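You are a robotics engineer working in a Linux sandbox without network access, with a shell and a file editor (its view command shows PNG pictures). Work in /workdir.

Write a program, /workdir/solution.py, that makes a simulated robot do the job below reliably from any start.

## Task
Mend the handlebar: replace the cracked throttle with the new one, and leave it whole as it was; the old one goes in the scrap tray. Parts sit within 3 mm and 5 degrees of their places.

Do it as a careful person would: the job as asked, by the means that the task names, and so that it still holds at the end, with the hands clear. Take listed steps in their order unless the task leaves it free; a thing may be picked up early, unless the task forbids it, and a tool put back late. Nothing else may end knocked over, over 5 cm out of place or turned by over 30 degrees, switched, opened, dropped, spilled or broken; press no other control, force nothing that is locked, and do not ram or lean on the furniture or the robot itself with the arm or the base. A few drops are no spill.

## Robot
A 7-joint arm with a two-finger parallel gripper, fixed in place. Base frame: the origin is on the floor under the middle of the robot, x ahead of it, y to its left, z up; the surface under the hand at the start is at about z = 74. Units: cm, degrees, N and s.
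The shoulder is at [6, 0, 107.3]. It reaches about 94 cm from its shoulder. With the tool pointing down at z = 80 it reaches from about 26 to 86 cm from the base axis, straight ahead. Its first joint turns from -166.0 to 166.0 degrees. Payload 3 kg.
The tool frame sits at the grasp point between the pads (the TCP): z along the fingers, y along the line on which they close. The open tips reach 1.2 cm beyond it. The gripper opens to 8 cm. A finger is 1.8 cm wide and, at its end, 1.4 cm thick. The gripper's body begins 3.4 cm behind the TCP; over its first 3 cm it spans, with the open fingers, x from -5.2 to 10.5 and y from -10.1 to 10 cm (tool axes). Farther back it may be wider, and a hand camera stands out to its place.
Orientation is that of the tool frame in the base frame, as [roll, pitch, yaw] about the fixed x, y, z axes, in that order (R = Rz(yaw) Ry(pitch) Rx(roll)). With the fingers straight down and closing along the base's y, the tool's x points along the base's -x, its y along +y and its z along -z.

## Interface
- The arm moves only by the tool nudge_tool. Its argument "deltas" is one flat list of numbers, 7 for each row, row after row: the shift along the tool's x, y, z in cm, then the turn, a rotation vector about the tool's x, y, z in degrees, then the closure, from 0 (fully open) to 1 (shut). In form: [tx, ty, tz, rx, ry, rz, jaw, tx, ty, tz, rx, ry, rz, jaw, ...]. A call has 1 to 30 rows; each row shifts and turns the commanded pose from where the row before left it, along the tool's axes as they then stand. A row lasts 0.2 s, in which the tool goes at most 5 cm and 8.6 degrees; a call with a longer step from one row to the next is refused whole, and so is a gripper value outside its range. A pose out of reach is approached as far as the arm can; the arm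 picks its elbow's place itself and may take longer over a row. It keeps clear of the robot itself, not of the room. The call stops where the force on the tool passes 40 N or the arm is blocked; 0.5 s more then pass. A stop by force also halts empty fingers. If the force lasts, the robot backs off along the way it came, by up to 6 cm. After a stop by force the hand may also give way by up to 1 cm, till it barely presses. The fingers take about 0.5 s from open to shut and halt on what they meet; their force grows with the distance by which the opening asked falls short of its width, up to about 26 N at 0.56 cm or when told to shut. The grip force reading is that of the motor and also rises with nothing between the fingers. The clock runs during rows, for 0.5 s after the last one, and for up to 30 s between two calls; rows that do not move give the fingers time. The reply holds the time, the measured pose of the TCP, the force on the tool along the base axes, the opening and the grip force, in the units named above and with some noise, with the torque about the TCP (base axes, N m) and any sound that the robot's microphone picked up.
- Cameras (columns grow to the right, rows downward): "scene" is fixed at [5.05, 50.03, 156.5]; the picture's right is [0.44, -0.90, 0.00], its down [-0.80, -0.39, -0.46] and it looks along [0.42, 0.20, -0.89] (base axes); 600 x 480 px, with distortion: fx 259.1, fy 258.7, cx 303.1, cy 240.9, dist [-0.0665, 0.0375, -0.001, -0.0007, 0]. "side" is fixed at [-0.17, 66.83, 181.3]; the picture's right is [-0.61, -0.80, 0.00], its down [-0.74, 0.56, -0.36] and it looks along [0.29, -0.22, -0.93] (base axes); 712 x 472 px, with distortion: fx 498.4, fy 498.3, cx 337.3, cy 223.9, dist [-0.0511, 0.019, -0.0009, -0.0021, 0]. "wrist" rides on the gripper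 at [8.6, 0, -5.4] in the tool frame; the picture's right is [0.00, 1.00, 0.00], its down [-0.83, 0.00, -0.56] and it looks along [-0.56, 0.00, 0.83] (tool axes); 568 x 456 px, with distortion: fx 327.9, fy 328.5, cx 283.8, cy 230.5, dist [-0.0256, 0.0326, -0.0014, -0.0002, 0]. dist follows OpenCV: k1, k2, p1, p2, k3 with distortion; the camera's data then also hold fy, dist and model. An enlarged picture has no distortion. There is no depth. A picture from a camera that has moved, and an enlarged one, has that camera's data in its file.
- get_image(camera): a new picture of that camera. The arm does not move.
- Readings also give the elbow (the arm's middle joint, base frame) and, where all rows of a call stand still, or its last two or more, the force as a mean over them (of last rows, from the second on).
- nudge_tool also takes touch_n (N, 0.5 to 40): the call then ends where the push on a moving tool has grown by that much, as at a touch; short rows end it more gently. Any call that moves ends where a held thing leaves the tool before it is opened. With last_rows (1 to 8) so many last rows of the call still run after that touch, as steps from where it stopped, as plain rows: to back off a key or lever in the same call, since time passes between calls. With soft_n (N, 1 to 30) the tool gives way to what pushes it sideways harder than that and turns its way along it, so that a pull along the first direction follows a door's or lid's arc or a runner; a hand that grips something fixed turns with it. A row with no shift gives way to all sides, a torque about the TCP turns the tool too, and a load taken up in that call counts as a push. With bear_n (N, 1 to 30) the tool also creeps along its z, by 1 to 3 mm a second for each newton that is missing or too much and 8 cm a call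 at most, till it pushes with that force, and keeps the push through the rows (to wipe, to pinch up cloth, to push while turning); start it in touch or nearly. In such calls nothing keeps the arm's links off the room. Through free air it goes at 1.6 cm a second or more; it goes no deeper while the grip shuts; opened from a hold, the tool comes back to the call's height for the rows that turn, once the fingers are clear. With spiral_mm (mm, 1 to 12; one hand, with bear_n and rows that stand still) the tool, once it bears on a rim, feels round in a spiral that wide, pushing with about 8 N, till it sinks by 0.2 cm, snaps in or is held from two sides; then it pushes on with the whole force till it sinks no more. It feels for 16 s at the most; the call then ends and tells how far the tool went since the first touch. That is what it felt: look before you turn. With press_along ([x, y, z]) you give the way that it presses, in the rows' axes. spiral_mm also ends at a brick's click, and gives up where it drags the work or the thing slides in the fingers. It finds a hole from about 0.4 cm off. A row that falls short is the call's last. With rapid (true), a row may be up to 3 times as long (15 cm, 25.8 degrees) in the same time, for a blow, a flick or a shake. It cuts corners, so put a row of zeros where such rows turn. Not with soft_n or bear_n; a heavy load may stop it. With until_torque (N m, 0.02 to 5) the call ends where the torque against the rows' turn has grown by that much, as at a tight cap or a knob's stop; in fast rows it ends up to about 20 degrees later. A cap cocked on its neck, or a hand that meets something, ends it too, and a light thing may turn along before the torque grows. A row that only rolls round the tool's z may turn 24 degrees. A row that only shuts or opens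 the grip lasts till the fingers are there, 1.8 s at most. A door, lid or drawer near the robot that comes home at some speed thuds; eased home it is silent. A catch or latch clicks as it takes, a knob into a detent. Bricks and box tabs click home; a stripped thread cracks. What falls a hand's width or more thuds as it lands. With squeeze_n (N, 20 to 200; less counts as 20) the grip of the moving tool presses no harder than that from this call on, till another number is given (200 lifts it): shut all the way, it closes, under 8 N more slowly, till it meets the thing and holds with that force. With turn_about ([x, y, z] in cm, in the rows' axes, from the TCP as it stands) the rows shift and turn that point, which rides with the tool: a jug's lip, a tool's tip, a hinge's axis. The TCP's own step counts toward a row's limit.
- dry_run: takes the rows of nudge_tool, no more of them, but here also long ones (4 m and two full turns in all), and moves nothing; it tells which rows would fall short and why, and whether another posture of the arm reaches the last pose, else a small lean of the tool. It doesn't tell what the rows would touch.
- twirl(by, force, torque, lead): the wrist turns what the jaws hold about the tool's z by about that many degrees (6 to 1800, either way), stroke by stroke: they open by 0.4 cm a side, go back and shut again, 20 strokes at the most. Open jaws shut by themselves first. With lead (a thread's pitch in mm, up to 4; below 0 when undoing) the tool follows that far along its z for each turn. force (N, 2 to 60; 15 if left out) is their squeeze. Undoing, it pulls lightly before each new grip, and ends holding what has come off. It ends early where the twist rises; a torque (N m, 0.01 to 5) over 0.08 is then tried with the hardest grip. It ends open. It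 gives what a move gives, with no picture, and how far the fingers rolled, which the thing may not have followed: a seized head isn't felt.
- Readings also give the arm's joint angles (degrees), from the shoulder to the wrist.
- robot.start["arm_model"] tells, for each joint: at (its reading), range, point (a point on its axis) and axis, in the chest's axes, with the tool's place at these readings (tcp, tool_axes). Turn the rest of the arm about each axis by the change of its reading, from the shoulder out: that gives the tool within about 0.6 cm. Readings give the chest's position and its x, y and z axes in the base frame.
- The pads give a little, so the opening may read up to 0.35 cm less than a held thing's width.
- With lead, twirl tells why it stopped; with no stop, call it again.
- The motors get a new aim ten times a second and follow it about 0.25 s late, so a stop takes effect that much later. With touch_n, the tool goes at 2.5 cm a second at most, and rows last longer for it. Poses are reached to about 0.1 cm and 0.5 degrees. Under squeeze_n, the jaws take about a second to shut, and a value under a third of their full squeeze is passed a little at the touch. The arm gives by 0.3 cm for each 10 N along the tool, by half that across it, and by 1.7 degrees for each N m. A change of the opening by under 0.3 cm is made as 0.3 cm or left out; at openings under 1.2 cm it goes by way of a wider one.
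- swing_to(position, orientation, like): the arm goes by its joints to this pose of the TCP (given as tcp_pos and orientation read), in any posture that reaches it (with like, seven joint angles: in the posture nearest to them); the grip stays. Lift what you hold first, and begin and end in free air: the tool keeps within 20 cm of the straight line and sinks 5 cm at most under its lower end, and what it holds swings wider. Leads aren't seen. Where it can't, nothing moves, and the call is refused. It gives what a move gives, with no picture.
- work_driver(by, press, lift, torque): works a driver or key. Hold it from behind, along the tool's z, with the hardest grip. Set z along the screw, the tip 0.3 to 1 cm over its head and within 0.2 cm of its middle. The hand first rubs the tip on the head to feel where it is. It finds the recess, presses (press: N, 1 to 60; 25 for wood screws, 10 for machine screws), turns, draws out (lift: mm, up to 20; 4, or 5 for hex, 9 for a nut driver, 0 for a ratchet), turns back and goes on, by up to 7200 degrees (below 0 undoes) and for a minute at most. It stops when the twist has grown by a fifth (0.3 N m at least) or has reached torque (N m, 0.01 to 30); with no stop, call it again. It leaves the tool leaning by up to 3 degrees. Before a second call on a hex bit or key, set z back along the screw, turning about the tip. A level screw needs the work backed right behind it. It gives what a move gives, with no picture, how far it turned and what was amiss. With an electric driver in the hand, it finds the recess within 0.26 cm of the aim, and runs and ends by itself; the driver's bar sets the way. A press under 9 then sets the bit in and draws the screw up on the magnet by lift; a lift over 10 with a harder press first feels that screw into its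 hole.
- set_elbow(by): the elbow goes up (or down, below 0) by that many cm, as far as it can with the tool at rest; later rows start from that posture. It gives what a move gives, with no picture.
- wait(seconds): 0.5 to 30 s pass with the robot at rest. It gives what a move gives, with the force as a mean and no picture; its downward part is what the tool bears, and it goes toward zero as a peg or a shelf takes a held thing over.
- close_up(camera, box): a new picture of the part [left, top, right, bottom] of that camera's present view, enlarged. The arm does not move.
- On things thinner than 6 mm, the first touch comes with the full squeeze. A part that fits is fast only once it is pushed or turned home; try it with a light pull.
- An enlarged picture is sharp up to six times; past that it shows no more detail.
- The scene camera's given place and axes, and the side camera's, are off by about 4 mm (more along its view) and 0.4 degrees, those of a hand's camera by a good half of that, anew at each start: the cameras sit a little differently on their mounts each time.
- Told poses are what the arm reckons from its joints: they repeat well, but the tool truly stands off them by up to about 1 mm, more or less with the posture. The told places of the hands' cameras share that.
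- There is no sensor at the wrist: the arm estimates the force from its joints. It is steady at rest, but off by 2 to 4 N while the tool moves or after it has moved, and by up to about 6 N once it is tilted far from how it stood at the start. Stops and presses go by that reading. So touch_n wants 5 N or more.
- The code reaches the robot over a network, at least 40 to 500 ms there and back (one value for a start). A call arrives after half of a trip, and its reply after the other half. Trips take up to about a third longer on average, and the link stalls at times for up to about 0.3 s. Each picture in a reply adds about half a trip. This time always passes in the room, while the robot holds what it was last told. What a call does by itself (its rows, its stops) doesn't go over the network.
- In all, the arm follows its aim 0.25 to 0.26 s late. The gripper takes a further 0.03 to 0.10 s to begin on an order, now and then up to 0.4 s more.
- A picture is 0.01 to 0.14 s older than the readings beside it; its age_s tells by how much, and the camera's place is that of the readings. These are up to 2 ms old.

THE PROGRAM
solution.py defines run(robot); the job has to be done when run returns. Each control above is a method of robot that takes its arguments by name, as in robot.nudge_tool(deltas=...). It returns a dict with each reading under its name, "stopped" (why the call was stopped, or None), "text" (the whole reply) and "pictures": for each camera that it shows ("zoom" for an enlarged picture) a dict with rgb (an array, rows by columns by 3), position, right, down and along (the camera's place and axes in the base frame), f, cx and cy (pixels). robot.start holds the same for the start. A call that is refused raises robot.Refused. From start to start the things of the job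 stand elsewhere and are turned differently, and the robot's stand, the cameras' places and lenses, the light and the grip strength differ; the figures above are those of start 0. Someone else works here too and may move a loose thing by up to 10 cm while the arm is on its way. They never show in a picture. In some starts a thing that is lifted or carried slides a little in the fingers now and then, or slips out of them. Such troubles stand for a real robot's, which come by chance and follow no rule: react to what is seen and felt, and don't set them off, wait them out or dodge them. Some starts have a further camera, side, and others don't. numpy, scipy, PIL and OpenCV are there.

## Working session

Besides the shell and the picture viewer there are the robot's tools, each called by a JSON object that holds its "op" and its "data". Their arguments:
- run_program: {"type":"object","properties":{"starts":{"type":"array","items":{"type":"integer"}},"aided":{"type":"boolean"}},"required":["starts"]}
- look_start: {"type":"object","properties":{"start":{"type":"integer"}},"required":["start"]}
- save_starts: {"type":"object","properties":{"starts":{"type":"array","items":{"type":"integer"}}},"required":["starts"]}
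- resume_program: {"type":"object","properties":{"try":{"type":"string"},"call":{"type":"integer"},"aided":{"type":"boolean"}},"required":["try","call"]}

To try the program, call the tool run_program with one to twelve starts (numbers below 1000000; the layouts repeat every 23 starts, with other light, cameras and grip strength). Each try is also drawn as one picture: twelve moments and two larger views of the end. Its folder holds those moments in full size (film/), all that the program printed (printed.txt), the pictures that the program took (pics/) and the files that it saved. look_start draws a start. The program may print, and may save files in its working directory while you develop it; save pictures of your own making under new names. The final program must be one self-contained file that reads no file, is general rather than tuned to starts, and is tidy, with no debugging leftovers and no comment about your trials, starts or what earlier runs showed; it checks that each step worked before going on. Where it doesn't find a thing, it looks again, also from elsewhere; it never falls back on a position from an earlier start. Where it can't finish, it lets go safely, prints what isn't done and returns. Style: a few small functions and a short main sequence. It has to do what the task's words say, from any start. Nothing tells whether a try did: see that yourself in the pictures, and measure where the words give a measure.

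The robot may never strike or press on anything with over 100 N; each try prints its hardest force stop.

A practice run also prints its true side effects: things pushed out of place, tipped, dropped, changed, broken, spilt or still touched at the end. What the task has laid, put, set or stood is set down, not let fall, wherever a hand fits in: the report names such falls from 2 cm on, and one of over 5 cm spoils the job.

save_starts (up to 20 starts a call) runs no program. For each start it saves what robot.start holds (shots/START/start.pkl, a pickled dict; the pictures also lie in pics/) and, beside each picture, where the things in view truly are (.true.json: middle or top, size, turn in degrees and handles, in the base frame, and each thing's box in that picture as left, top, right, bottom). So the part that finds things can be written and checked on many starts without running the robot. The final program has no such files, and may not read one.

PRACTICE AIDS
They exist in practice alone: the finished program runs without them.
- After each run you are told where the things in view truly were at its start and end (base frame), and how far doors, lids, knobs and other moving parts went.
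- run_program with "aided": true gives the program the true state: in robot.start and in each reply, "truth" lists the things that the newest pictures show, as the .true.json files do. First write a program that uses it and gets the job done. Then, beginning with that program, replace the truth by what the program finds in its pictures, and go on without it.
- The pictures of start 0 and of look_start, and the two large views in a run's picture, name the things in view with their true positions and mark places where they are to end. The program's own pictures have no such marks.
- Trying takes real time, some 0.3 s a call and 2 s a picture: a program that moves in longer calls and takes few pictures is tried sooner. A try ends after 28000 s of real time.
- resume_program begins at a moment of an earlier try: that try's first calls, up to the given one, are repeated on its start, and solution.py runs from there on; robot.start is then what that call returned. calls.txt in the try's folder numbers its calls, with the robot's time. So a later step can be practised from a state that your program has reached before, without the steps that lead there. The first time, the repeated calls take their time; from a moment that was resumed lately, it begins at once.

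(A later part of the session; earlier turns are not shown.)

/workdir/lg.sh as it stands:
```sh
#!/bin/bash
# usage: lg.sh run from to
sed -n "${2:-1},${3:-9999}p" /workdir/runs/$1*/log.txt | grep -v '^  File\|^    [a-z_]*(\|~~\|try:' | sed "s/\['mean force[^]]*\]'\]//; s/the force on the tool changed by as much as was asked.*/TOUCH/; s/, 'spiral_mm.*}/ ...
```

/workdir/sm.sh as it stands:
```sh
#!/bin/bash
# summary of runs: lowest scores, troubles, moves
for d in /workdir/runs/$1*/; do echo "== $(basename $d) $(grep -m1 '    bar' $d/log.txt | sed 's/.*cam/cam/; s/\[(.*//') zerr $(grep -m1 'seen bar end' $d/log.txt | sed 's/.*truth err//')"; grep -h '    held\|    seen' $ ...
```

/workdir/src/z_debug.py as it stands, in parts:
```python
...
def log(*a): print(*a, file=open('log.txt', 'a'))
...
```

{"op": "run_program", "data": {"starts": [0,2,5,23,24,25,26,27,28,29,30,31], "aided": true}}

```text
start 0: the program ran to its end; ended at 365 s after 193 calls; force stops 0; side effects: none; picture: runs/030_start0/film.png
truly, at the start (base frame, cm): new throttle middle [37.6, 42.0, 77.3], turned -29.0 degrees; spacer collar middle [46.5, 47.7, 84.5], turned 45.0 degrees; half grip middle [49.3, 44.9, 84.5], turned 135.0 degrees; bar end cap middle [51.8, 42.3, 84.5], turned 135.0 degrees; cracked throttle middle [43.7, 50.5, 84.5], turned -45.0 degrees; scrap tray top [19.2, 53.1, 74.4], turned -45.0 degrees; parts rest middle [47.5, 36.4, 75.0], turned -29.0 degrees; scrap tray middle [19.2, 53.1, 75.5], turned -45.0 degrees
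truly, at the end (base frame, cm): new throttle middle [43.7, 50.5, 84.5], turned -135.0 degrees; spacer collar middle [46.5, 47.7, 84.5], turned -135.0 degrees; half grip middle [49.3, 44.9, 84.5], turned -135.0 degrees; bar end cap middle [51.8, 42.3, 84.5], turned 45.0 degrees; cracked throttle middle [19.5, 52.9, 76.5], turned 147.0 degrees; scrap tray top [19.2, 53.1, 74.4], turned -45.0 degrees; scrap tray middle [19.2, 53.1, 75.5], turned -45.0 degrees; parts rest middle [47.5, 36.3, 75.0], turned -29.0 degrees

start 2: the program ran to its end; ended at 417 s after 194 calls; force stops 0; side effects: none; picture: runs/030_start2/film.png
truly, at the start (base frame, cm): new throttle middle [45.9, 16.9, 77.3], turned -65.0 degrees; spacer collar middle [53.6, 26.5, 84.5], turned 45.0 degrees; half grip middle [56.4, 23.6, 84.5], turned 135.0 degrees; bar end cap middle [58.9, 21.1, 84.5], turned 135.0 degrees; cracked throttle middle [50.8, 29.3, 84.5], turned -45.0 degrees; scrap tray top [52.7, 32.7, 74.4], turned 101.0 degrees
truly, at the end (base frame, cm): new throttle middle [50.8, 29.3, 84.5], turned 43.0 degrees; spacer collar middle [53.5, 26.5, 84.5], turned 45.0 degrees; half grip middle [56.4, 23.7, 84.5], turned 45.0 degrees; bar end cap middle [58.9, 21.1, 84.5], turned 45.0 degrees; cracked throttle middle [52.9, 32.6, 76.5], turned 161.0 degrees; scrap tray top [52.7, 32.7, 74.4], turned 101.0 degrees; scrap tray middle [52.7, 32.7, 75.5], turned 101.0 degrees; parts rest middle [50.9, 6.8, 75.0], turned -65.0 degrees; leaflet middle [77.7, 46.0, 87.3], turned -45.0 degrees
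Going over it again: the half grip has missed the bar

start 5: the program ran to its end; ended at 378 s after 168 calls; force stops 0; side effects: none; picture: runs/030_start5/film.png
truly, at the start (base frame, cm): new throttle middle [54.9, 15.0, 77.3], turned -99.0 degrees; spacer collar middle [71.6, 5.9, 84.5], turned 0.0 degrees; half grip middle [71.6, 1.9, 84.5], turned 90.0 degrees; bar end cap middle [71.6, -1.7, 84.5], turned 90.0 degrees; cracked throttle middle [71.6, 9.8, 84.5], turned -90.0 degrees; scrap tray top [69.6, 14.9, 74.4], turned -116.0 degrees; parts rest middle [53.1, 3.8, 75.0], turned -99.0 degrees; scrap tray middle [69.6, 14.9, 75.5], turned -116.0 degrees
truly, at the end (base frame, cm): new throttle middle [71.6, 9.8, 84.5], turned -180.0 degrees; spacer collar middle [71.6, 5.9, 84.5], turned -180.0 degrees; half grip middle [71.6, 1.9, 84.5], turned 0.0 degrees; bar end cap middle [71.6, -1.7, 84.5], turned 0.0 degrees; cracked throttle middle [70.5, 12.7, 76.5], turned -113.0 degrees; scrap tray top [69.7, 14.9, 74.4], turned -116.0 degrees; scrap tray middle [69.7, 14.9, 75.5], turned -116.0 degrees; parts rest middle [53.4, 3.8, 75.0], turned -99.0 degrees; leaflet middle [99.1, 13.0, 87.3], turned -91.0 degrees

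start 23: the program ran to its end; ended at 358 s after 176 calls; force stops 0; side effects: none; picture: runs/030_start23/film.png
truly, at the start (base frame, cm): new throttle middle [37.6, 42.0, 77.3], turned -29.0 degrees; spacer collar middle [46.5, 47.7, 84.5], turned 45.0 degrees; half grip middle [49.3, 44.9, 84.5], turned 135.0 degrees; bar end cap middle [51.8, 42.3, 84.5], turned 135.0 degrees; cracked throttle middle [43.7, 50.5, 84.5], turned -45.0 degrees; scrap tray top [19.2, 53.1, 74.4], turned -45.0 degrees; scrap tray middle [19.2, 53.1, 75.5], turned -45.0 degrees; parts rest middle [47.5, 36.4, 75.0], turned -29.0 degrees
truly, at the end (base frame, cm): new throttle middle [43.7, 50.5, 84.5], turned -135.0 degrees; spacer collar middle [46.5, 47.7, 84.5], turned 45.0 degrees; half grip middle [49.3, 44.9, 84.5], turned 45.0 degrees; bar end cap middle [51.8, 42.3, 84.5], turned 45.0 degrees; cracked throttle middle [18.6, 53.0, 76.5], turned -19.0 degrees; scrap tray top [19.2, 53.1, 74.4], turned -45.0 degrees; scrap tray middle [19.2, 53.1, 75.5], turned -45.0 degrees; parts rest middle [47.5, 36.4, 75.0], turned -29.0 degrees

start 24: the program ran to its end; ended at 388 s after 165 calls; force stops 0; side effects: none; picture: runs/030_start24/film.png
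truly, at the start (base frame, cm): new throttle middle [48.9, -31.3, 77.3], turned -128.0 degrees; spacer collar middle [51.2, -50.0, 84.5], turned -45.0 degrees; half grip middle [48.4, -52.9, 84.5], turned 45.0 degrees; bar end cap middle [45.9, -55.4, 84.5], turned 45.0 degrees; cracked throttle middle [54.0, -47.2, 84.5], turned -135.0 degrees; scrap tray top [59.7, -48.8, 74.4], turned -72.0 degrees; parts rest middle [41.9, -40.1, 75.0], turned -128.0 degrees; scrap tray middle [59.7, -48.8, 75.5], turned -72.0 degrees
truly, at the end (base frame, cm): new throttle middle [54.0, -47.2, 84.5], turned 135.0 degrees; spacer collar middle [51.3, -50.0, 84.5], turned -45.0 degrees; half grip middle [48.4, -52.8, 84.5], turned -45.0 degrees; bar end cap middle [45.9, -55.4, 84.5], turned -45.0 degrees; cracked throttle middle [60.8, -52.0, 76.5], turned 87.0 degrees; scrap tray middle [59.7, -48.8, 75.5], turned -72.0 degrees; parts rest middle [42.0, -40.2, 75.0], turned -128.0 degrees; leaflet middle [71.1, -71.4, 87.3], turned -136.0 degrees

start 25: the program ran to its end; ended at 338 s after 165 calls; force stops 0; side effects: none; picture: runs/030_start25/film.png
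truly, at the start (base frame, cm): new throttle middle [45.9, 16.9, 77.3], turned -65.0 degrees; spacer collar middle [53.6, 26.5, 84.5], turned 45.0 degrees; half grip middle [56.4, 23.6, 84.5], turned 135.0 degrees; bar end cap middle [58.9, 21.1, 84.5], turned 135.0 degrees; cracked throttle middle [50.8, 29.3, 84.5], turned -45.0 degrees; scrap tray top [52.7, 32.7, 74.4], turned 101.0 degrees
truly, at the end (base frame, cm): new throttle middle [50.8, 29.3, 84.5], turned -135.0 degrees; spacer collar middle [53.5, 26.5, 84.5], turned -135.0 degrees; half grip middle [56.4, 23.7, 84.5], turned 45.0 degrees; bar end cap middle [58.9, 21.1, 84.5], turned 45.0 degrees; cracked throttle middle [53.0, 32.9, 76.5], turned -102.0 degrees; scrap tray top [52.7, 32.7, 74.4], turned 101.0 degrees; scrap tray middle [52.7, 32.7, 75.5], turned 101.0 degrees; parts rest middle [50.6, 6.6, 75.0], turned -65.0 degrees; leaflet middle [77.7, 46.0, 87.3], turned -45.0 degrees

start 26: the program ran to its end; ended at 408 s after 216 calls; force stops 0; side effects: none; picture: runs/030_start26/film.png
truly, at the start (base frame, cm): new throttle middle [59.1, 37.4, 77.3], turned -37.0 degrees; spacer collar middle [64.2, 44.2, 84.5], turned 45.0 degrees; half grip middle [67.0, 41.3, 84.5], turned 135.0 degrees; bar end cap middle [69.5, 38.8, 84.5], turned 135.0 degrees; cracked throttle middle [61.4, 46.9, 84.5], turned -45.0 degrees; scrap tray top [36.8, 49.6, 74.4], turned -45.0 degrees
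truly, at the end (base frame, cm): new throttle middle [61.4, 47.0, 84.5], turned 45.0 degrees; spacer collar middle [64.1, 44.2, 84.5], turned -135.0 degrees; half grip middle [67.0, 41.3, 84.5], turned 45.0 degrees; bar end cap middle [69.5, 38.8, 84.5], turned 45.0 degrees; cracked throttle middle [36.5, 48.7, 76.5], turned 85.0 degrees; scrap tray top [36.8, 49.6, 74.4], turned -45.0 degrees; scrap tray middle [36.8, 49.6, 75.5], turned -45.0 degrees; parts rest middle [68.1, 30.5, 75.0], turned -37.0 degrees

start 27: the program ran to its end; ended at 310 s after 174 calls; force stops 0; side effects: none; picture: runs/030_start27/film.png
truly, at the start (base frame, cm): new throttle middle [51.5, -41.4, 77.3], turned -122.0 degrees; spacer collar middle [54.8, -53.6, 84.5], turned -45.0 degrees; half grip middle [51.9, -56.4, 84.5], turned 45.0 degrees; bar end cap middle [49.4, -58.9, 84.5], turned 45.0 degrees; cracked throttle middle [57.5, -50.8, 84.5], turned -135.0 degrees; scrap tray top [60.2, -26.2, 74.4], turned -135.0 degrees; parts rest middle [45.5, -50.9, 75.0], turned -122.0 degrees; scrap tray middle [60.2, -26.2, 75.5], turned -135.0 degrees
truly, at the end (base frame, cm): new throttle middle [57.6, -50.8, 84.5], turned -45.0 degrees; spacer collar middle [54.8, -53.5, 84.5], turned 135.0 degrees; half grip middle [52.0, -56.4, 84.5], turned -45.0 degrees; bar end cap middle [49.4, -58.9, 84.5], turned -45.0 degrees; cracked throttle middle [59.8, -25.8, 76.5], turned -98.0 degrees; scrap tray top [60.2, -26.2, 74.4], turned -135.0 degrees; scrap tray middle [60.2, -26.2, 75.5], turned -135.0 degrees; parts rest middle [45.4, -50.9, 75.0], turned -122.0 degrees

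start 28: the program ran to its end; ended at 427 s after 179 calls; force stops 0; side effects: none; picture: runs/030_start28/film.png
truly, at the start (base frame, cm): new throttle middle [54.9, 15.0, 77.3], turned -99.0 degrees; spacer collar middle [71.6, 5.9, 84.5], turned 0.0 degrees; half grip middle [71.6, 1.8, 84.5], turned 90.0 degrees; bar end cap middle [71.6, -1.7, 84.5], turned 90.0 degrees; cracked throttle middle [71.6, 9.8, 84.5], turned -90.0 degrees; scrap tray top [69.6, 14.9, 74.4], turned -116.0 degrees
truly, at the end (base frame, cm): new throttle middle [71.6, 9.8, 84.5], turned -180.0 degrees; spacer collar middle [71.6, 5.9, 84.5], turned -180.0 degrees; half grip middle [71.6, 1.9, 84.5], turned 180.0 degrees; bar end cap middle [71.6, -1.7, 84.5], turned 1.0 degrees; cracked throttle middle [70.3, 12.6, 76.5], turned 133.0 degrees; scrap tray top [69.7, 14.8, 74.4], turned -115.0 degrees; scrap tray middle [69.7, 14.8, 75.5], turned -115.0 degrees; parts rest middle [53.0, 3.8, 75.0], turned -100.0 degrees; leaflet middle [99.1, 13.0, 87.3], turned -91.0 degrees
Going over it again: the cracked throttle is not where it was

start 29: the program ran to its end; ended at 338 s after 193 calls; force stops 0; side effects: none; picture: runs/030_start29/film.png
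truly, at the start (base frame, cm): new throttle middle [36.7, 46.2, 77.3], turned -29.0 degrees; spacer collar middle [46.5, 47.7, 84.5], turned 45.0 degrees; half grip middle [49.3, 44.9, 84.5], turned 135.0 degrees; bar end cap middle [51.8, 42.3, 84.5], turned 135.0 degrees; cracked throttle middle [43.7, 50.5, 84.5], turned -45.0 degrees; scrap tray top [19.2, 53.1, 74.4], turned -45.0 degrees; parts rest middle [46.5, 40.7, 75.0], turned -29.0 degrees
truly, at the end (base frame, cm): new throttle middle [43.7, 50.5, 84.5], turned -135.0 degrees; spacer collar middle [46.5, 47.7, 84.5], turned -135.0 degrees; half grip middle [49.3, 44.9, 84.5], turned -135.0 degrees; bar end cap middle [51.8, 42.3, 84.5], turned 45.0 degrees; cracked throttle middle [19.0, 52.4, 76.5], turned 55.0 degrees; scrap tray top [19.2, 53.1, 74.4], turned -45.0 degrees; scrap tray middle [19.2, 53.1, 75.5], turned -45.0 degrees; parts rest middle [46.6, 40.8, 75.0], turned -29.0 degrees

start 30: the program ran to its end; ended at 371 s after 194 calls; force stops 0; side effects: none; picture: runs/030_start30/film.png
truly, at the start (base frame, cm): new throttle middle [46.9, 44.9, 77.3], turned -46.0 degrees; spacer collar middle [57.1, 44.2, 84.5], turned 45.0 degrees; half grip middle [59.9, 41.3, 84.5], turned 135.0 degrees; bar end cap middle [62.5, 38.8, 84.5], turned 135.0 degrees; cracked throttle middle [54.3, 46.9, 84.5], turned -45.0 degrees; scrap tray top [29.8, 49.6, 74.4], turned -45.0 degrees; parts rest middle [54.8, 36.8, 75.0], turned -46.0 degrees; scrap tray middle [29.8, 49.6, 75.5], turned -45.0 degrees
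truly, at the end (base frame, cm): new throttle middle [54.3, 46.9, 84.5], turned -135.0 degrees; spacer collar middle [57.1, 44.2, 84.5], turned 45.0 degrees; half grip middle [59.9, 41.3, 84.5], turned -135.0 degrees; bar end cap middle [62.5, 38.8, 84.5], turned -136.0 degrees; cracked throttle middle [29.9, 49.1, 76.5], turned 95.0 degrees; scrap tray top [29.8, 49.6, 74.4], turned -45.0 degrees; scrap tray middle [29.8, 49.6, 75.5], turned -45.0 degrees; parts rest middle [54.8, 36.8, 75.0], turned -46.0 degrees

start 31: the program ran to its end; ended at 256 s after 127 calls; force stops 0; side effects: hb throttle on the floor; picture: runs/030_start31/film.png
truly, at the start (base frame, cm): new throttle middle [37.9, 35.7, 77.3], turned -40.0 degrees; spacer collar middle [57.1, 44.2, 84.5], turned 45.0 degrees; half grip middle [59.9, 41.3, 84.5], turned 135.0 degrees; bar end cap middle [62.5, 38.8, 84.5], turned 135.0 degrees; cracked throttle middle [54.3, 46.9, 84.5], turned -45.0 degrees; scrap tray top [47.9, 49.6, 74.4], turned -48.0 degrees; parts rest middle [46.6, 28.5, 75.0], turned -40.0 degrees; scrap tray middle [47.9, 49.6, 75.5], turned -48.0 degrees
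truly, at the end (base frame, cm): new throttle middle [34.0, -24.9, 2.1], turned -3.0 degrees; spacer collar middle [49.8, 25.8, 77.5], turned 50.0 degrees; half grip middle [53.7, 22.5, 77.2], turned 50.0 degrees; bar end cap middle [57.9, 19.0, 77.3], turned 142.0 degrees; cracked throttle middle [51.3, 48.7, 76.5], turned 160.0 degrees; scrap tray top [47.9, 49.6, 74.4], turned -48.0 degrees; parts rest middle [46.5, 28.5, 75.0], turned -40.0 degrees; scrap tray middle [47.9, 49.6, 75.5], turned -48.0 degrees
Going over it again: the cracked throttle is not where it was
Going over it again: stopped in row 4: the held thing left the tool; the commanded pose is now the measured one
Stopped: the new throttle is nowhere to be seen
Not done: new throttle in its seat; spacer collar in its seat; half grip in its seat; bar end cap in its seat
```

```bash
cd /workdir; ./sm.sh 030; grep -n 'pick_up new' runs/030_start31/log.txt; ./lg.sh 030_start31 84 175 210
```

```text
== 030_start0 cam [ 0.   -0.   -0.05] [ 0.09 -0.01  0.08]  zerr  [ 0.01  0.04 -0.  ]
0.74 seen cracked throttle ;0.81 seen half grip ;0.83 seen half grip ;
== 030_start2 cam [ 0.12 -0.13  0.7 ] [ 0.06  0.23 -0.01]  zerr  [-0.14  0.08  0.02]
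0.44 seen bar end cap ;0.69 held cracked throttle in tool ;0.77 held spacer collar in tool ;
TROUBLE the half grip has missed the bar
== 030_start23 cam [ 0.11 -0.07  0.41] [ 0.03 -0.03  0.04]  zerr  [ 0.01  0.07 -0.03]
0.76 seen half grip ;0.79 seen half grip ;0.81 held half grip in tool ;
== 030_start24 cam [0.11 0.1  0.07] [-0.08  0.    0.04]  zerr  [-0.11  0.02  0.03]
0.60 seen new throttle ;0.79 held cracked throttle in tool ;0.79 seen half grip ;
== 030_start25 cam [ 0.1  -0.14  0.29] [0.11 0.11 0.03]  zerr  [-0.08  0.01  0.  ]
0.69 seen new throttle ;0.76 seen half grip ;0.78 held cracked throttle in tool ;
== 030_start26 cam [ 0.   -0.18  0.08] [0.33 0.04 0.02]  zerr  [-0.18  0.15 -0.1 ]
0.62 seen bar end cap ;0.64 seen bar end cap ;0.70 seen new throttle ;
== 030_start27 cam [-0.01  0.13 -0.03] [-0.08 -0.02 -0.03]  zerr  [0.01 0.11 0.01]
0.70 seen cracked throttle ;0.78 seen cracked throttle ;0.79 seen new throttle ;
== 030_start28 cam [-0.12 -0.14  0.05] [0.11 0.04 0.02]  zerr  [-0.04 -0.03  0.02]
0.23 seen cracked throttle ;0.68 held cracked throttle in tool ;0.73 seen new throttle ;
TROUBLE the cracked throttle is not where it was
== 030_start29 cam [ 0.15 -0.23 -0.46] [ 0.09 -0.06  0.05]  zerr  [ 0.02  0.02 -0.03]
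0.72 seen cracked throttle ;0.74 seen new throttle ;0.77 seen cracked throttle ;
== 030_start30 cam [0.15 0.11 0.07] [ 0.17 -0.1   0.  ]  zerr  [-0.1  -0.08  0.06]
0.68 seen new throttle ;0.74 seen new throttle ;0.77 seen cracked throttle ;
== 030_start31 cam [ 0.2  -0.08  0.13] [-0.08  0.13  0.09]  zerr  [-0.13 -0.02  0.04]
0.02 seen new throttle ;0.03 seen new throttle ;0.03 seen new throttle ;
TROUBLE the cracked throttle is not where it was
TROUBLE stopped in row 4: the held thing left the tool; the commanded pose is now the measured one
      MOVED new throttle between 100 101  [ 16.39 -48.   -82.41] [ 23.99 -64.18 -82.4 ] -156.0 91.0 96
      MOVED new throttle between 101 102  [ 23.99 -64.18 -82.4 ] [ 25.33 -65.1  -82.4 ] 91.0 -3.0 96
== 030_start5 cam [ 0.17  0.11 -0.26] [-0.02  0.02  0.  ]  zerr  [-0.04  0.09 -0.05]
0.49 seen new throttle ;0.75 held bar end cap in tool ;0.77 held half grip in tool ;
116:pick_up new throttle 
check_part cracked throttle
    seen cracked throttle [-11.34  -0.    -0.01] ax[ 1. -0.  0.] score 0.90 truth err [-0.05  0.03  0.04]
  #68 111s tcp [-10.05  -0.02   5.05] err [ 0.04 -0.02  0.02] F [-1.  1.  3.] op 5.18 0.0 q [-15.  50. -80.]  
  #69 114s tcp [-9.37 -0.    0.35] err [ 0.02 -0.    0.06] F [-1.  1.  3.] op 5.18 0.0 q [-16.  45. -79.] {'touch_n': 8} 
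  #70 116s tcp [-9.37 -0.    0.35] err [ 0.02 -0.    0.06] F [-1.  1.  3.] op 3.4 25.0 q [-16.  45. -79.]  
  #71 123s tcp [ 6.76 -0.01  0.47] err [ 0.11 -0.01  0.18] F [-1.  1.  1.] op 3.4 25.3 q [-15.  45. -94.]  
  #72 129s tcp [-13.15  -5.96   0.24] err [0.   0.11 0.12] F [-1.  1.  0.] op 3.4 24.5 q [ -15.  -18. -175.]  
check_hold
      true in tool [-2.04 -0.01  0.13] 72.0 64
    held cracked throttle in tool [-2.05  0.02  0.02] ax [0.98 0.01 0.17] at [-13.35  -7.61  -0.97] ax[0.08 0.9  0.43] score 0.82 truth err [ 0.05 -0.08  0.07]
set_down 
  #74 131s tcp [-14.17  -3.49  -3.31] err [-0.05 -0.1  -0.02] F [-1.  1. -0.] op 3.4 24.6 q [ -14.  -18. -176.]  
  #75 133s tcp [-14.47  -2.2   -4.98] err [ 0.07  0.02 -0.13] F [-2.  0.  1.] op 3.4 25.4 q [ -14.  -19. -177.] {'touch_n': 8} 
  #76 135s tcp [-14.49  -2.13  -5.66] err [0.05 0.08 0.79] F [-1.  0.  2.] op 3.4 25.3 q [ -14.  -19. -177.] {'touch_n': 5} ['stopped in row 5: TOUCH
let_go
  #77 136s tcp [-14.49  -2.18  -5.66] err [ 0.   -0.04  0.  ] F [-1.  1. -0.] op 5.12 0.0 q [ -14.  -20. -177.]  
  #78 138s tcp [-13.13  -6.05   0.22] err [-0.02 -0.09 -0.  ] F [-2.  3.  0.] op 5.12 0.0 q [ -19.  -19. -173.]  
check_part cracked throttle
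TROUBLE the cracked throttle is not where it was
    seen cracked throttle [-14.66  -3.78  -6.87] ax[0.06 0.9  0.44] score 0.22 truth err [ 0.02 -2.89  1.18]
get_clear
  #80 140s tcp [-11.74  -9.87   6.01] err [-0.    0.03 -0.05] F [-2.  1. -0.] op 5.12 0.1 q [ -27.  -15. -167.]  
survey cracked throttle
  #81 147s tcp [-13.89 -11.86  22.87] err [-0.04  0.01 -0.  ] F [-1.  1. -1.] op 5.12 0.0 q [  1.  59. -10.]  
  #82 148s tcp [-14.   -11.94  24.06] err [0.   0.06 0.06] F [-1.  1. -1.] op 5.12 0.1 q [-1. 64.  3.]  
  #84 150s tcp [  1.95 -16.68  22.46] err [-0.03 -0.06 -0.15] F [-0.  0.  1.] op 5.12 0.0 q [-11.  85.  -8.]  
  #86 154s tcp [ 6.97 -7.97 19.37] err [0.02 0.01 0.04] F [ 0. -0.  1.] op 5.12 0.1 q [-23.  64. -93.]  
find_part cracked throttle 
  #88 178s tcp [-10.27  -0.76   7.55] err [0.05 0.08 0.01] F [ 2. -0.  0.] op 5.12 0.2 q [-38.  59. -68.]  
  #90 181s tcp [-14.64  -6.66   7.04] err [ 0.07 -0.05 -0.06] F [-0.  2.  2.] op 5.12 0.1 q [-22.  46.  16.]  
    seen cracked throttle [-14.71  -0.94  -7.97] ax[ 0.05  0.99 -0.12] score 0.91 truth err [-0.04 -0.05  0.07]
    bar [62.3  38.93 84.53] [ 0.71 -0.71 -0.  ] cam [ 0.2  -0.08  0.13] [-0.08  0.13  0.09] [('parts rest', '[ -3.76 -18.5  -10.48] ax[1.   0.09 0.  ]'), ('scrap tray', '[-17.66  -2.66 -10.57] ax[ 1.   -0.05  0
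pick_up new throttle 
  #92 184s tcp [-14.66  -6.66   7.04] err [-0.01 -0.   -0.  ] F [-0.  2.  2.] op 5.12 0.0 q [-22.  46.  16.]  
  #93 187s tcp [-14.37 -19.47   0.51] err [ 0.03 -0.03  0.08] F [0. 2. 3.] op 5.12 0.0 q [-37.  33. -67.]  
check_part new throttle
    seen new throttle [-15.02 -19.56  -7.15] ax[1.   0.09 0.  ] score 0.99 truth err [-0.09 -0.    0.1 ]
  #95 189s tcp [-14.44 -19.53  -2.04] err [-0.02 -0.02  0.01] F [0. 1. 4.] op 5.12 0.0 q [-42.  30. -63.]  
  #96 192s tcp [-14.4  -19.56  -6.79] err [ 0.01 -0.05  0.06] F [-1.  1.  1.] op 5.12 0.0 q [-52.  27. -55.] {'touch_n': 8} 
  #97 193s tcp [-14.39 -19.56  -6.85] err [ 0.03 -0.05  0.  ] F [-2.  1.  2.] op 3.4 24.8 q [-53.  27. -55.]  
  #98 196s tcp [-14.44 -19.54   0.44] err [-0.02 -0.04 -0.01] F [-1. -0. -1.] op 3.4 24.9 q [-38.  32. -65.]  
  #99 197s tcp [-14.17 -19.3    7.46] err [-19.46 -19.3    4.66] F [-0. -0.  1.] op 0.0 17.7 q [-19.  38. -79.]  ['stopped in row 4: the held thing left the tool; the commanded pose is now the measured one']
TROUBLE stopped in row 4: the held thing left the tool; the commanded pose is now the measured one
get_clear
let_go
  #100 198s tcp [-14.2  -19.3    7.44] err [-0.03 -0.   -0.02] F [-1. -0.  1.] op 5.08 0.0 q [-19.  38. -78.]  ['heard: thud']
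      MOVED new throttle between 100 101  [ 16.39 -48.   -82.41] [ 23.99 -64.18 -82.4 ] -156.0 91.0 96
  #101 200s tcp [-14.25 -19.33  14.77] err [-0.05 -0.    0.01] F [-0.  1. -0.] op 5.08 0.1 q [-21.  50. -77.]  
survey new throttle
      MOVED new throttle between 101 102  [ 23.99 -64.18 -82.4 ] [ 25.33 -65.1  -82.4 ] 91.0 -3.0 96
  #102 204s tcp [-13.99 -11.96  24.03] err [0.01 0.04 0.03] F [ 1. -1.  0.] op 5.08 0.0 q [ 1. 64.  1.]  
  #104 205s tcp [  1.97 -16.66  22.63] err [-0.01 -0.04  0.02] F [-1.  1.  1.] op 5.08 0.0 q [ 10.  86. -24.]  
  #106 209s tcp [ 7.02 -7.97 19.33] err [0.07 0.01 0.  ] F [-1.  1.  1.] op 5.08 0.1 q [  17.   63. -119.]  
find_part new throttle 
    seen new throttle [-14.75 -19.35  -8.32] ax[1.   0.08 0.  ] score 0.17 truth err [-40.08  45.75  74.08]
  #108 219s tcp [-5.11 -6.49 17.71] err [-0.09  0.03  0.02] F [ 0. -0.  0.] op 5.08 0.1 q [ 26.  76. -24.]  
  #110 223s tcp [ 3.58  2.02 17.68] err [ 0.09 -0.   -0.01] F [-1.  0.  1.] op 5.08 0.1 q [  17.   66. -112.]  
find_part new throttle 
  #112 228s tcp [  4.79 -26.86   8.3 ] err [-0.23 -0.02 -0.01] F [ 0. -1.  2.] op 5.08 0.1 q [-19.  36. -98.]  
  #114 231s tcp [  0.67 -32.61   7.89] err [ 0.03 -0.02  0.03] F [-1.  2.  1.] op 5.08 0.1 q [-21.  36.  -5.]  
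    seen new throttle [-14.75 -19.35  -8.32] ax[1.   0.08 0.  ] score 0.03 truth err [-40.08  45.75  74.08]
  #116 235s tcp [ 17.96 -14.43  17.48] err [-0.02  0.09 -0.21] F [-0. -0. -0.] op 5.08 0.1 q [ 14.  71. -39.]  
  #118 239s tcp [26.53 -6.   17.78] err [ 0.05 -0.02  0.1 ] F [-1. -1.  3.] op 5.08 0.1 q [  20.   64. -132.]  
find_part new throttle 
    seen new throttle [-14.75 -19.35  -8.32] ax[1.   0.08 0.  ] score 0.03 truth err [-40.08  45.75  74.08]
  #120 243s tcp [-28.11 -16.52  17.52] err [-0.1  -0.   -0.17] F [-0.  1. -0.] op 5.08 0.0 q [11. 66.  9.]  
  #122 247s tcp [-19.45  -7.91  17.67] err [ 0.07  0.07 -0.02] F [-1.  1.  1.] op 5.08 0.1 q [  5.  59. -86.]  
find_part new throttle 
    seen new throttle [-14.75 -19.35  -8.32] ax[1.   0.08 0.  ] score 0.02 truth err [-40.08  45.75  74.08]
  #124 252s tcp [ -5.02 -30.56  17.71] err [-0.   -0.04  0.02] F [-2.  2.  1.] op 5.08 0.0 q [-24.  68.  10.]  
  #126 255s tcp [  3.49 -21.92  17.64] err [ 0.    0.06 -0.05] F [-1.  1.  3.] op 5.08 0.1 q [-41.  61. -78.]  
find_part new throttle 
    seen new throttle [-14.75 -19.35  -8.32] ax[1.   0.08 0.  ] score 0.15 truth err [-40.08  45.75  74.08]
    bar [62.3  38.93 84.53] [ 0.71 -0.71 -0.  ] cam [ 0.2  -0.08  0.13] [-0.08  0.13  0.09] [('parts rest', '[ -3.75 -18.53 -10.4 ] ax[1.   0.09 0.  ]'), ('scrap tray', '[-17.71  -2.67 -10.55] ax[ 1.   -0.06  0
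```

View /workdir/runs/030_start31/film.png

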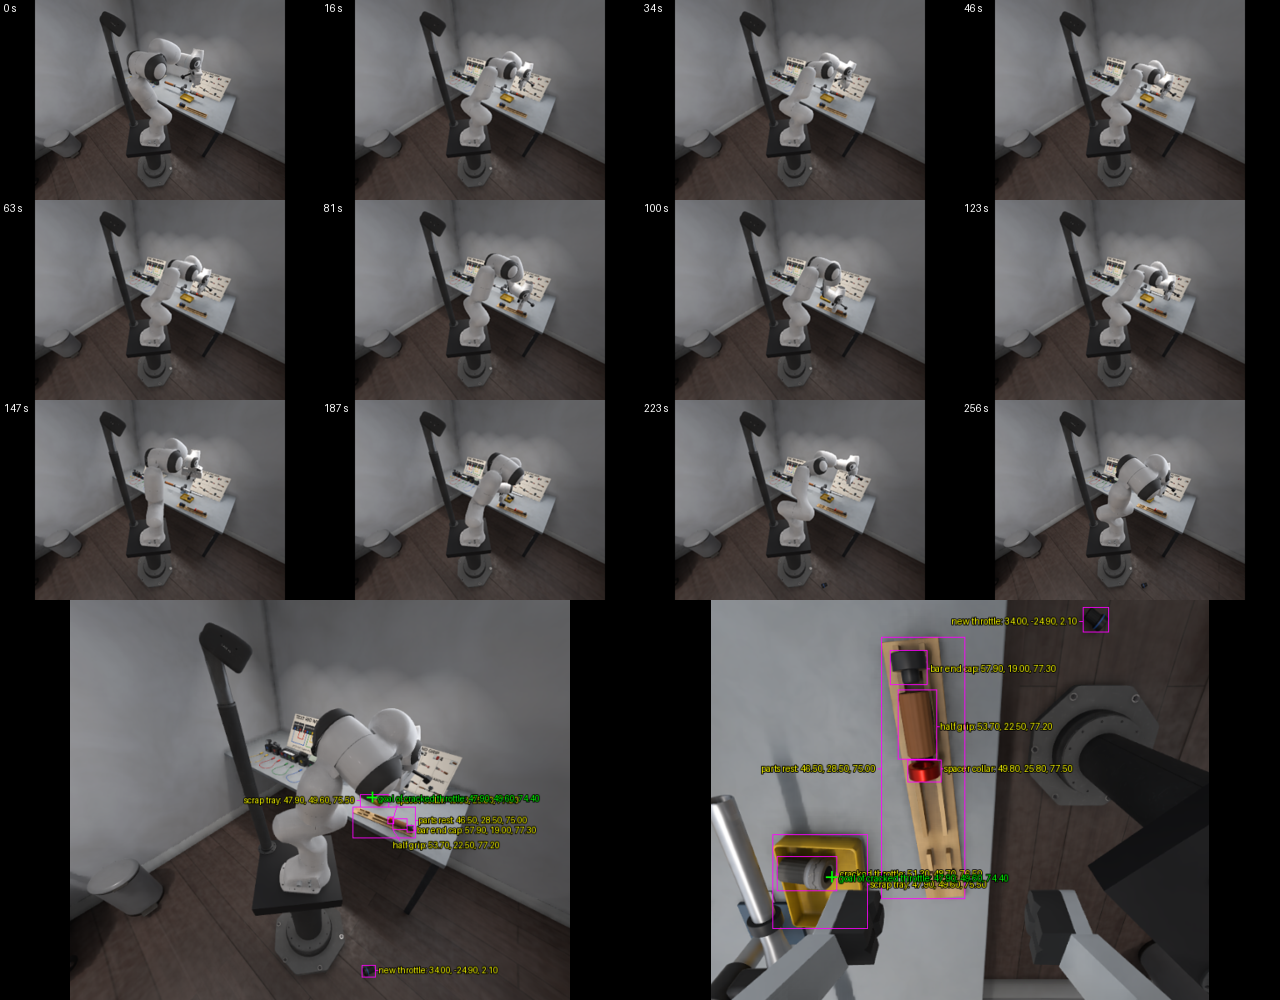

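```bash
cd /workdir; n=$(grep -n 'missed the bar' runs/030_start2/log.txt | head -1 | cut -d: -f1); ./lg.sh 030_start2/ $((n-18)) $((n+75)) 190; grep -n 'left the tool' -B6 runs/027_start9/log.txt | cut -c1-200; grep -n 'seen spacer' runs/027_start9/log.txt | cut -c1-200
```

```text
67-  #56 89s tcp [ 2.64 -0.01  0.31] err [ 0.09 -0.02  0.01] F [-1.  1. -1.] op 3.46 q [  19.   36. -128.]  
68-  #57 91s tcp [  3.04 -16.79   0.63] err [-0.07 -0.01  0.17] F [-1. -0. -3.] op 3.46 q [  10.   24. -137.]  
69-check_hold
70-      true in tool [-0.12  0.04  0.43] -156.0 90
71-    held spacer collar in tool [-0.27  0.06  0.29] ax [1. 0. 0.] at [  2.78 -16.86   0.34] ax[ 1.    0.08 -0.  ] score 0.86 truth err [-0.14 -0.03  0.14]
72-set_down 
73:  #59 93s tcp [  3.21 -16.7   -4.05] err [0.2  0.04 0.  ] F [-1.  0. -0.] op 0.0 q [  23.   18. -146.]  ['stopped in row 4: the held thing left the tool; the commanded pose is now the measured one'
74:TROUBLE stopped in row 4: the held thing left the tool; the commanded pose is now the measured one
63:    seen spacer collar [-7.42  0.   -0.  ] ax[ 1. -0. -0.] score 0.94 truth err [-0.28 -0.09 -0.01]
90:    seen spacer collar [  2.64 -16.75  -7.04] ax[-1.   -0.07 -0.01] score 0.97 truth err [-0.13 -0.06 -0.03]
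143:    seen spacer collar [  2.66 -16.73  -6.98] ax[-1.   -0.07  0.02] score 1.00 truth err [-0.12 -0.04  0.02]
163:    seen spacer collar [-7.38  0.01  0.07] ax[ 1. -0.  0.] score 0.94 truth err [-0.17 -0.02  0.07]sed: can't read /workdir/runs/030_start2/*/log.txt: No such file or directory
```

```bash
cd /workdir; cat > lg.sh <<'E'
#!/bin/bash
# usage: lg.sh run from to
sed -n "${2:-1},${3:-9999}p" /workdir/runs/$1/log.txt | grep -v '^  File\|^    [a-z_]*(\|~~\|try:' | sed "s/\['mean force[^]]*\]'\]//; s/the force on the tool changed by as much as was asked.*/TOUCH/; s/, 'spiral_mm.*}/}/; s/ q \[[^]]*\]//" | cut -c1-${4:-200}
E
n=$(grep -n 'missed the bar' runs/030_start2/log.txt | head -1 | cut -d: -f1); ./lg.sh 030_start2 $((n-18)) $((n+70)) 170; grep -n 'score 0.44' -B3 runs/030_start2/log.txt | cut -c1-200
```

```text
  #116 228s tcp [-6.99 -0.12  7.47] err [ 0.01 -0.   -0.01] F [1. 0. 0.] op 4.77 0.0  
  #117 230s tcp [ 13.18 -19.28   0.35] err [ 0.06 -0.01 -0.03] F [-0.  0.  1.] op 4.77 0.0  
check_part half grip
    seen half grip [ 13.27 -19.19  -7.26] ax[ 0.94 -0.35  0.03] score 0.94 truth err [-0.06  0.1   0.09]
  #119 232s tcp [ 13.15 -19.07  -2.13] err [-0.01  0.06  0.03] F [ 1. -1.  1.] op 4.77 0.1  
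  #120 235s tcp [ 13.3  -19.11  -7.03] err [ 0.04  0.08 -0.08] F [ 1. -1.  2.] op 4.77 0.0 {'touch_n': 8} 
  #121 236s tcp [ 13.3  -19.11  -7.02] err [ 0.03  0.07 -0.07] F [ 1. -1.  1.] op 3.58 0.1  
  #122 238s tcp [ 13.3  -19.11  -7.03] err [ 0.03  0.07 -0.08] F [ 1. -1.  2.] op 2.82 5.3  
  #123 239s tcp [ 13.3  -19.11  -7.03] err [ 0.03  0.07 -0.08] F [ 1. -1.  2.] op 2.82 4.8  
  #124 241s tcp [ 13.13 -19.07   0.26] err [ 0.03  0.02 -0.08] F [ 1.  0. -0.] op 2.82 5.1  
  #125 244s tcp [4.71 0.06 2.8 ] err [-0.1   0.06 -0.  ] F [ 1. -0. -0.] op 2.82 5.1  
check_hold
      true in tool [0.15 0.02 0.32] 70.0 92
    held half grip in tool [-0.    0.01  0.21] ax [1.   0.   0.02] at [4.7  0.06 2.59] ax[ 1.   -0.   -0.01] score 0.91 truth err [-0.15  0.01  0.11]
slide_on 
  #127 246s tcp [ 4.82 -0.1   0.18] err [ 0.02 -0.11 -0.03] F [1. 0. 1.] op 2.82 4.9  
  #128 247s tcp [3.82 0.06 0.27] err [0.02 0.05 0.06] F [ 1. -0.  0.] op 2.82 4.6  
  #129 253s tcp [ 1.34 -0.    0.19] err [ 0.22 -0.06 -0.08] F [ 6. -2. -1.] op 3.01 12.6  
TROUBLE the half grip has missed the bar
get_clear
  #130 255s tcp [4.7  0.09 0.24] err [-0.1   0.1   0.05] F [-0.  0. -0.] op 3.1 15.4  
lay_down
  #131 256s tcp [ 7.98  0.03 -1.46] err [-0.04  0.03  0.04] F [-0.  1. -0.] op 3.1 15.3  
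  #132 262s tcp [ 7.85 -0.04 -8.61] err [-0.16 -0.04  0.29] F [ 0. -1.  2.] op 3.1 15.3 {'touch_n': 6} ['stopped in row 25: TOUCH
let_go
  #133 263s tcp [ 7.94  0.02 -8.62] err [ 0.09  0.06 -0.01] F [ 1. -0.  0.] op 4.8 0.1  
  #134 265s tcp [ 7.86 -0.02 -1.38] err [ 0.15  0.02 -0.07] F [ 2. -0.  0.] op 4.8 0.1  
survey half grip
  #135 268s tcp [-13.93 -12.01  24.12] err [ 0.07 -0.01  0.12] F [1. 1. 0.] op 4.8 0.1  
  #137 270s tcp [  2.16 -16.66  22.64] err [ 0.04 -0.07  0.03] F [0. 0. 1.] op 4.8 0.1  
  #139 275s tcp [ 7.   -7.92 19.38] err [-0.02  0.03  0.03] F [ 2. -1.  1.] op 4.8 0.0  
find_part bar end cap 
  #141 287s tcp [ 23.79 -20.91   7.93] err [-0.03 -0.01 -0.04] F [-0.  0.  1.] op 4.8 0.0  
  #143 291s tcp [ 19.53 -26.64   7.5 ] err [ 0.04  0.02 -0.02] F [ 0.  2. -0.] op 4.8 0.1  
    seen bar end cap [ 18.47 -20.95  -7.2 ] ax[ 0.94 -0.34 -0.03] score 0.44 truth err [-0.09  0.04  0.05]
find_part half grip 
  #145 298s tcp [12.95  0.22  6.62] err [-0.19 -0.1   0.02] F [ 1.  0. -0.] op 4.8 0.1  
  #147 302s tcp [ 8.77 -5.39  6.11] err [-0.04  0.05 -0.04] F [ 1. -0.  0.] op 4.8 0.1  
    seen half grip [ 8.76  0.15 -8.9 ] ax[-1.   -0.   -0.03] score 1.00 truth err [-0.03 -0.02  0.03]
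    bar [58.73 21.39 84.51] [ 0.71 -0.7   0.  ] cam [ 0.12 -0.13  0.7 ] [ 0.06  0.23 -0.01] [('parts rest', '[  4.66 -15.85 -10.59] ax[ 0.94 -0.34 -0.  ]'), ('scrap tray'
pick_up half grip 
  #149 304s tcp [ 8.81 -5.38  6.11] err [ 0.04  0.01 -0.  ] F [ 2. -0.  0.] op 4.8 0.1  
  #150 308s tcp [ 8.67  0.12 -1.27] err [ 0.11 -0.06  0.03] F [ 0.  0. -0.] op 4.8 0.1  
check_part half grip
    seen half grip [ 8.71  0.2  -8.9 ] ax[-1.   -0.01 -0.02] score 1.00 truth err [-0.08  0.02  0.03]
  #152 309s tcp [ 8.54  0.23 -3.87] err [-0.1   0.02 -0.07] F [2. 1. 1.] op 4.8 0.1  
  #153 312s tcp [ 8.7   0.17 -8.54] err [ 0.   -0.02  0.06] F [ 0. -0.  1.] op 4.8 0.1 {'touch_n': 8} 
  #154 313s tcp [ 8.7   0.17 -8.54] err [-0.01 -0.03  0.06] F [ 0. -0.  1.] op 3.58 0.1  
  #155 315s tcp [ 8.7   0.17 -8.53] err [-0.01 -0.03  0.07] F [ 0. -0.  1.] op 2.85 5.2  
  #156 316s tcp [ 8.69  0.17 -8.53] err [-0.01 -0.02  0.07] F [0. 0. 1.] op 2.85 4.7  
  #157 319s tcp [ 8.6   0.22 -1.3 ] err [-0. -0.  0.] F [ 1.  1. -1.] op 2.85 4.6  
  #158 325s tcp [ 4.83 -0.02  2.84] err [ 0.03 -0.02  0.04] F [ 0.  0. -0.] op 2.85 4.7  
check_hold
      true in tool [ 0.05 -0.01  0.36] 34.0 91
    held half grip in tool [0.09 0.08 0.27] ax [-1.    0.   -0.02] at [4.74 0.06 2.57] ax[1.   0.01 0.02] score 0.97 truth err [-0.04  0.09  0.09]
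slide_on 
  #160 326s tcp [ 4.98 -0.08  0.28] err [0.09 0.01 0.01] F [-1.  0.  1.] op 2.85 5.0  
  #161 328s tcp [ 3.86 -0.08  0.26] err [-0.04  0.   -0.01] F [ 1.  0. -0.] op 2.85 4.6  
  #162 333s tcp [ 1.26 -0.06  0.35] err [0.1  0.02 0.09] F [ 0. -0. -0.] op 3.1 18.8  
  #163 335s tcp [ 1.25 -0.04  0.39] err [0.09 0.04 0.13] F [ 1. -0. -0.] op 3.07 31.2  
  #164 337s tcp [-2.85 -0.04  0.38] err [0.1  0.05 0.12] F [ 3. -1.  0.] op 3.07 31.1 {'touch_n': 15} 
  #165 340s tcp [-3.43 -0.01  0.4 ] err [1.13 0.08 0.14] F [ 3.  1. -0.] op 3.07 30.6 {'touch_n': 10} ['stopped in row 8: TOUCH
let_go
  #166 341s tcp [-3.47  0.01  0.4 ] err [-0.04  0.01  0.  ] F [ 2.  1. -0.] op 4.77 0.1  
  #167 343s tcp [-3.33 -0.03  7.68] err [-0.02 -0.07 -0.02] F [ 1.  0. -1.] op 4.77 0.1  
check_part half grip
    seen half grip [-3.51 -0.01  0.12] ax[ 1. -0. -0.] score 0.98 truth err [-0.23 -0.01  0.12]
pick_up bar end cap 
  #169 344s tcp [-3.31 -0.02  7.69] err [0.02 0.01 0.01] F [ 1.  0. -1.] op 4.77 0.2  
  #170 350s tcp [ 19.54 -21.23   0.52] err [0.06 0.07 0.14] F [0. 1. 0.] op 4.77 0.1  
check_part bar end cap
    seen bar end cap [ 18.52 -20.97  -7.13] ax[ 0.94 -0.35 -0.02] score 0.80 truth err [-0.05  0.02  0.12]
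  #172 351s tcp [ 19.44 -21.39  -2.13] err [ 0.04 -0.1  -0.09] F [1. 0. 2.] op 4.77 0.1  
  #173 354s tcp [ 19.24 -21.2   -6.79] err [-0.08  0.07  0.05] F [0. 1. 1.] op 4.77 0.1 {'touch_n': 8} 
  #174 356s tcp [ 19.25 -21.2   -6.76] err [-0.07  0.07  0.08] F [1. 1. 1.] op 3.23 32.0  
  #175 358s tcp [ 19.39 -21.22   0.5 ] err [-0.06  0.08  0.04] F [ 1.  0. -0.] op 3.23 31.9  
  #176 361s tcp [ 3.71 -0.1   2.86] err [-0.05 -0.1   0.06] F [ 0. -0. -0.] op 3.23 31.9  
check_hold
      true in tool [-0.69 -0.    0.38] 58.0 92
    held bar end cap in tool [-0.73 -0.07  0.29] ax [ 1. -0. -0.] at [ 2.98 -0.03  2.57] ax[1. 0. 0.] score 0.89 truth err [-0.03  0.07  0.09]
slide_on 
  #178 363s tcp [ 3.69 -0.05  0.31] err [0.06 0.02 0.02] F [0. 0. 0.] op 3.23 31.7  
  #179 364s tcp [ 2.62 -0.04  0.26] err [-0.01  0.03 -0.02] F [ 0.  1. -1.] op 3.23 32.7  
  #180 369s tcp [ 0.96 -0.06  0.43] err [-1.66 -0.02  0.16] F [1. 0. 0.] op 3.23 32.4 {'bear_n': 10} ['the tool went since the first touch: [-0.06, 0.06, 0.04]', 'heard: 
let_go
  #181 371s tcp [ 0.95 -0.05  0.43] err [-0.01  0.01  0.  ] F [-0.  0.  0.] op 4.93 0.1  
  #182 373s tcp [ 0.93 -0.05  7.73] err [0.   0.03 0.  ] F [-0.  1. -1.] op 4.93 0.0  
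check_part bar end cap
    seen bar end cap [ 0.24 -0.02  0.13] ax[ 1.   -0.01  0.01] score 0.97 truth err [-0.08  0.07  0.15]
185-find_part bar end cap 
186-  #141 287s tcp [ 23.79 -20.91   7.93] err [-0.03 -0.01 -0.04] F [-0.  0.  1.] op 4.8 0.0 q [  13.   38. -154.]  
187-  #143 291s tcp [ 19.53 -26.64   7.5 ] err [ 0.04  0.02 -0.02] F [ 0.  2. -0.] op 4.8 0.1 q [ 12.  37. -67.]  
188:    seen bar end cap [ 18.47 -20.95  -7.2 ] ax[ 0.94 -0.34 -0.03] score 0.44 truth err [-0.09  0.04  0.05]
```

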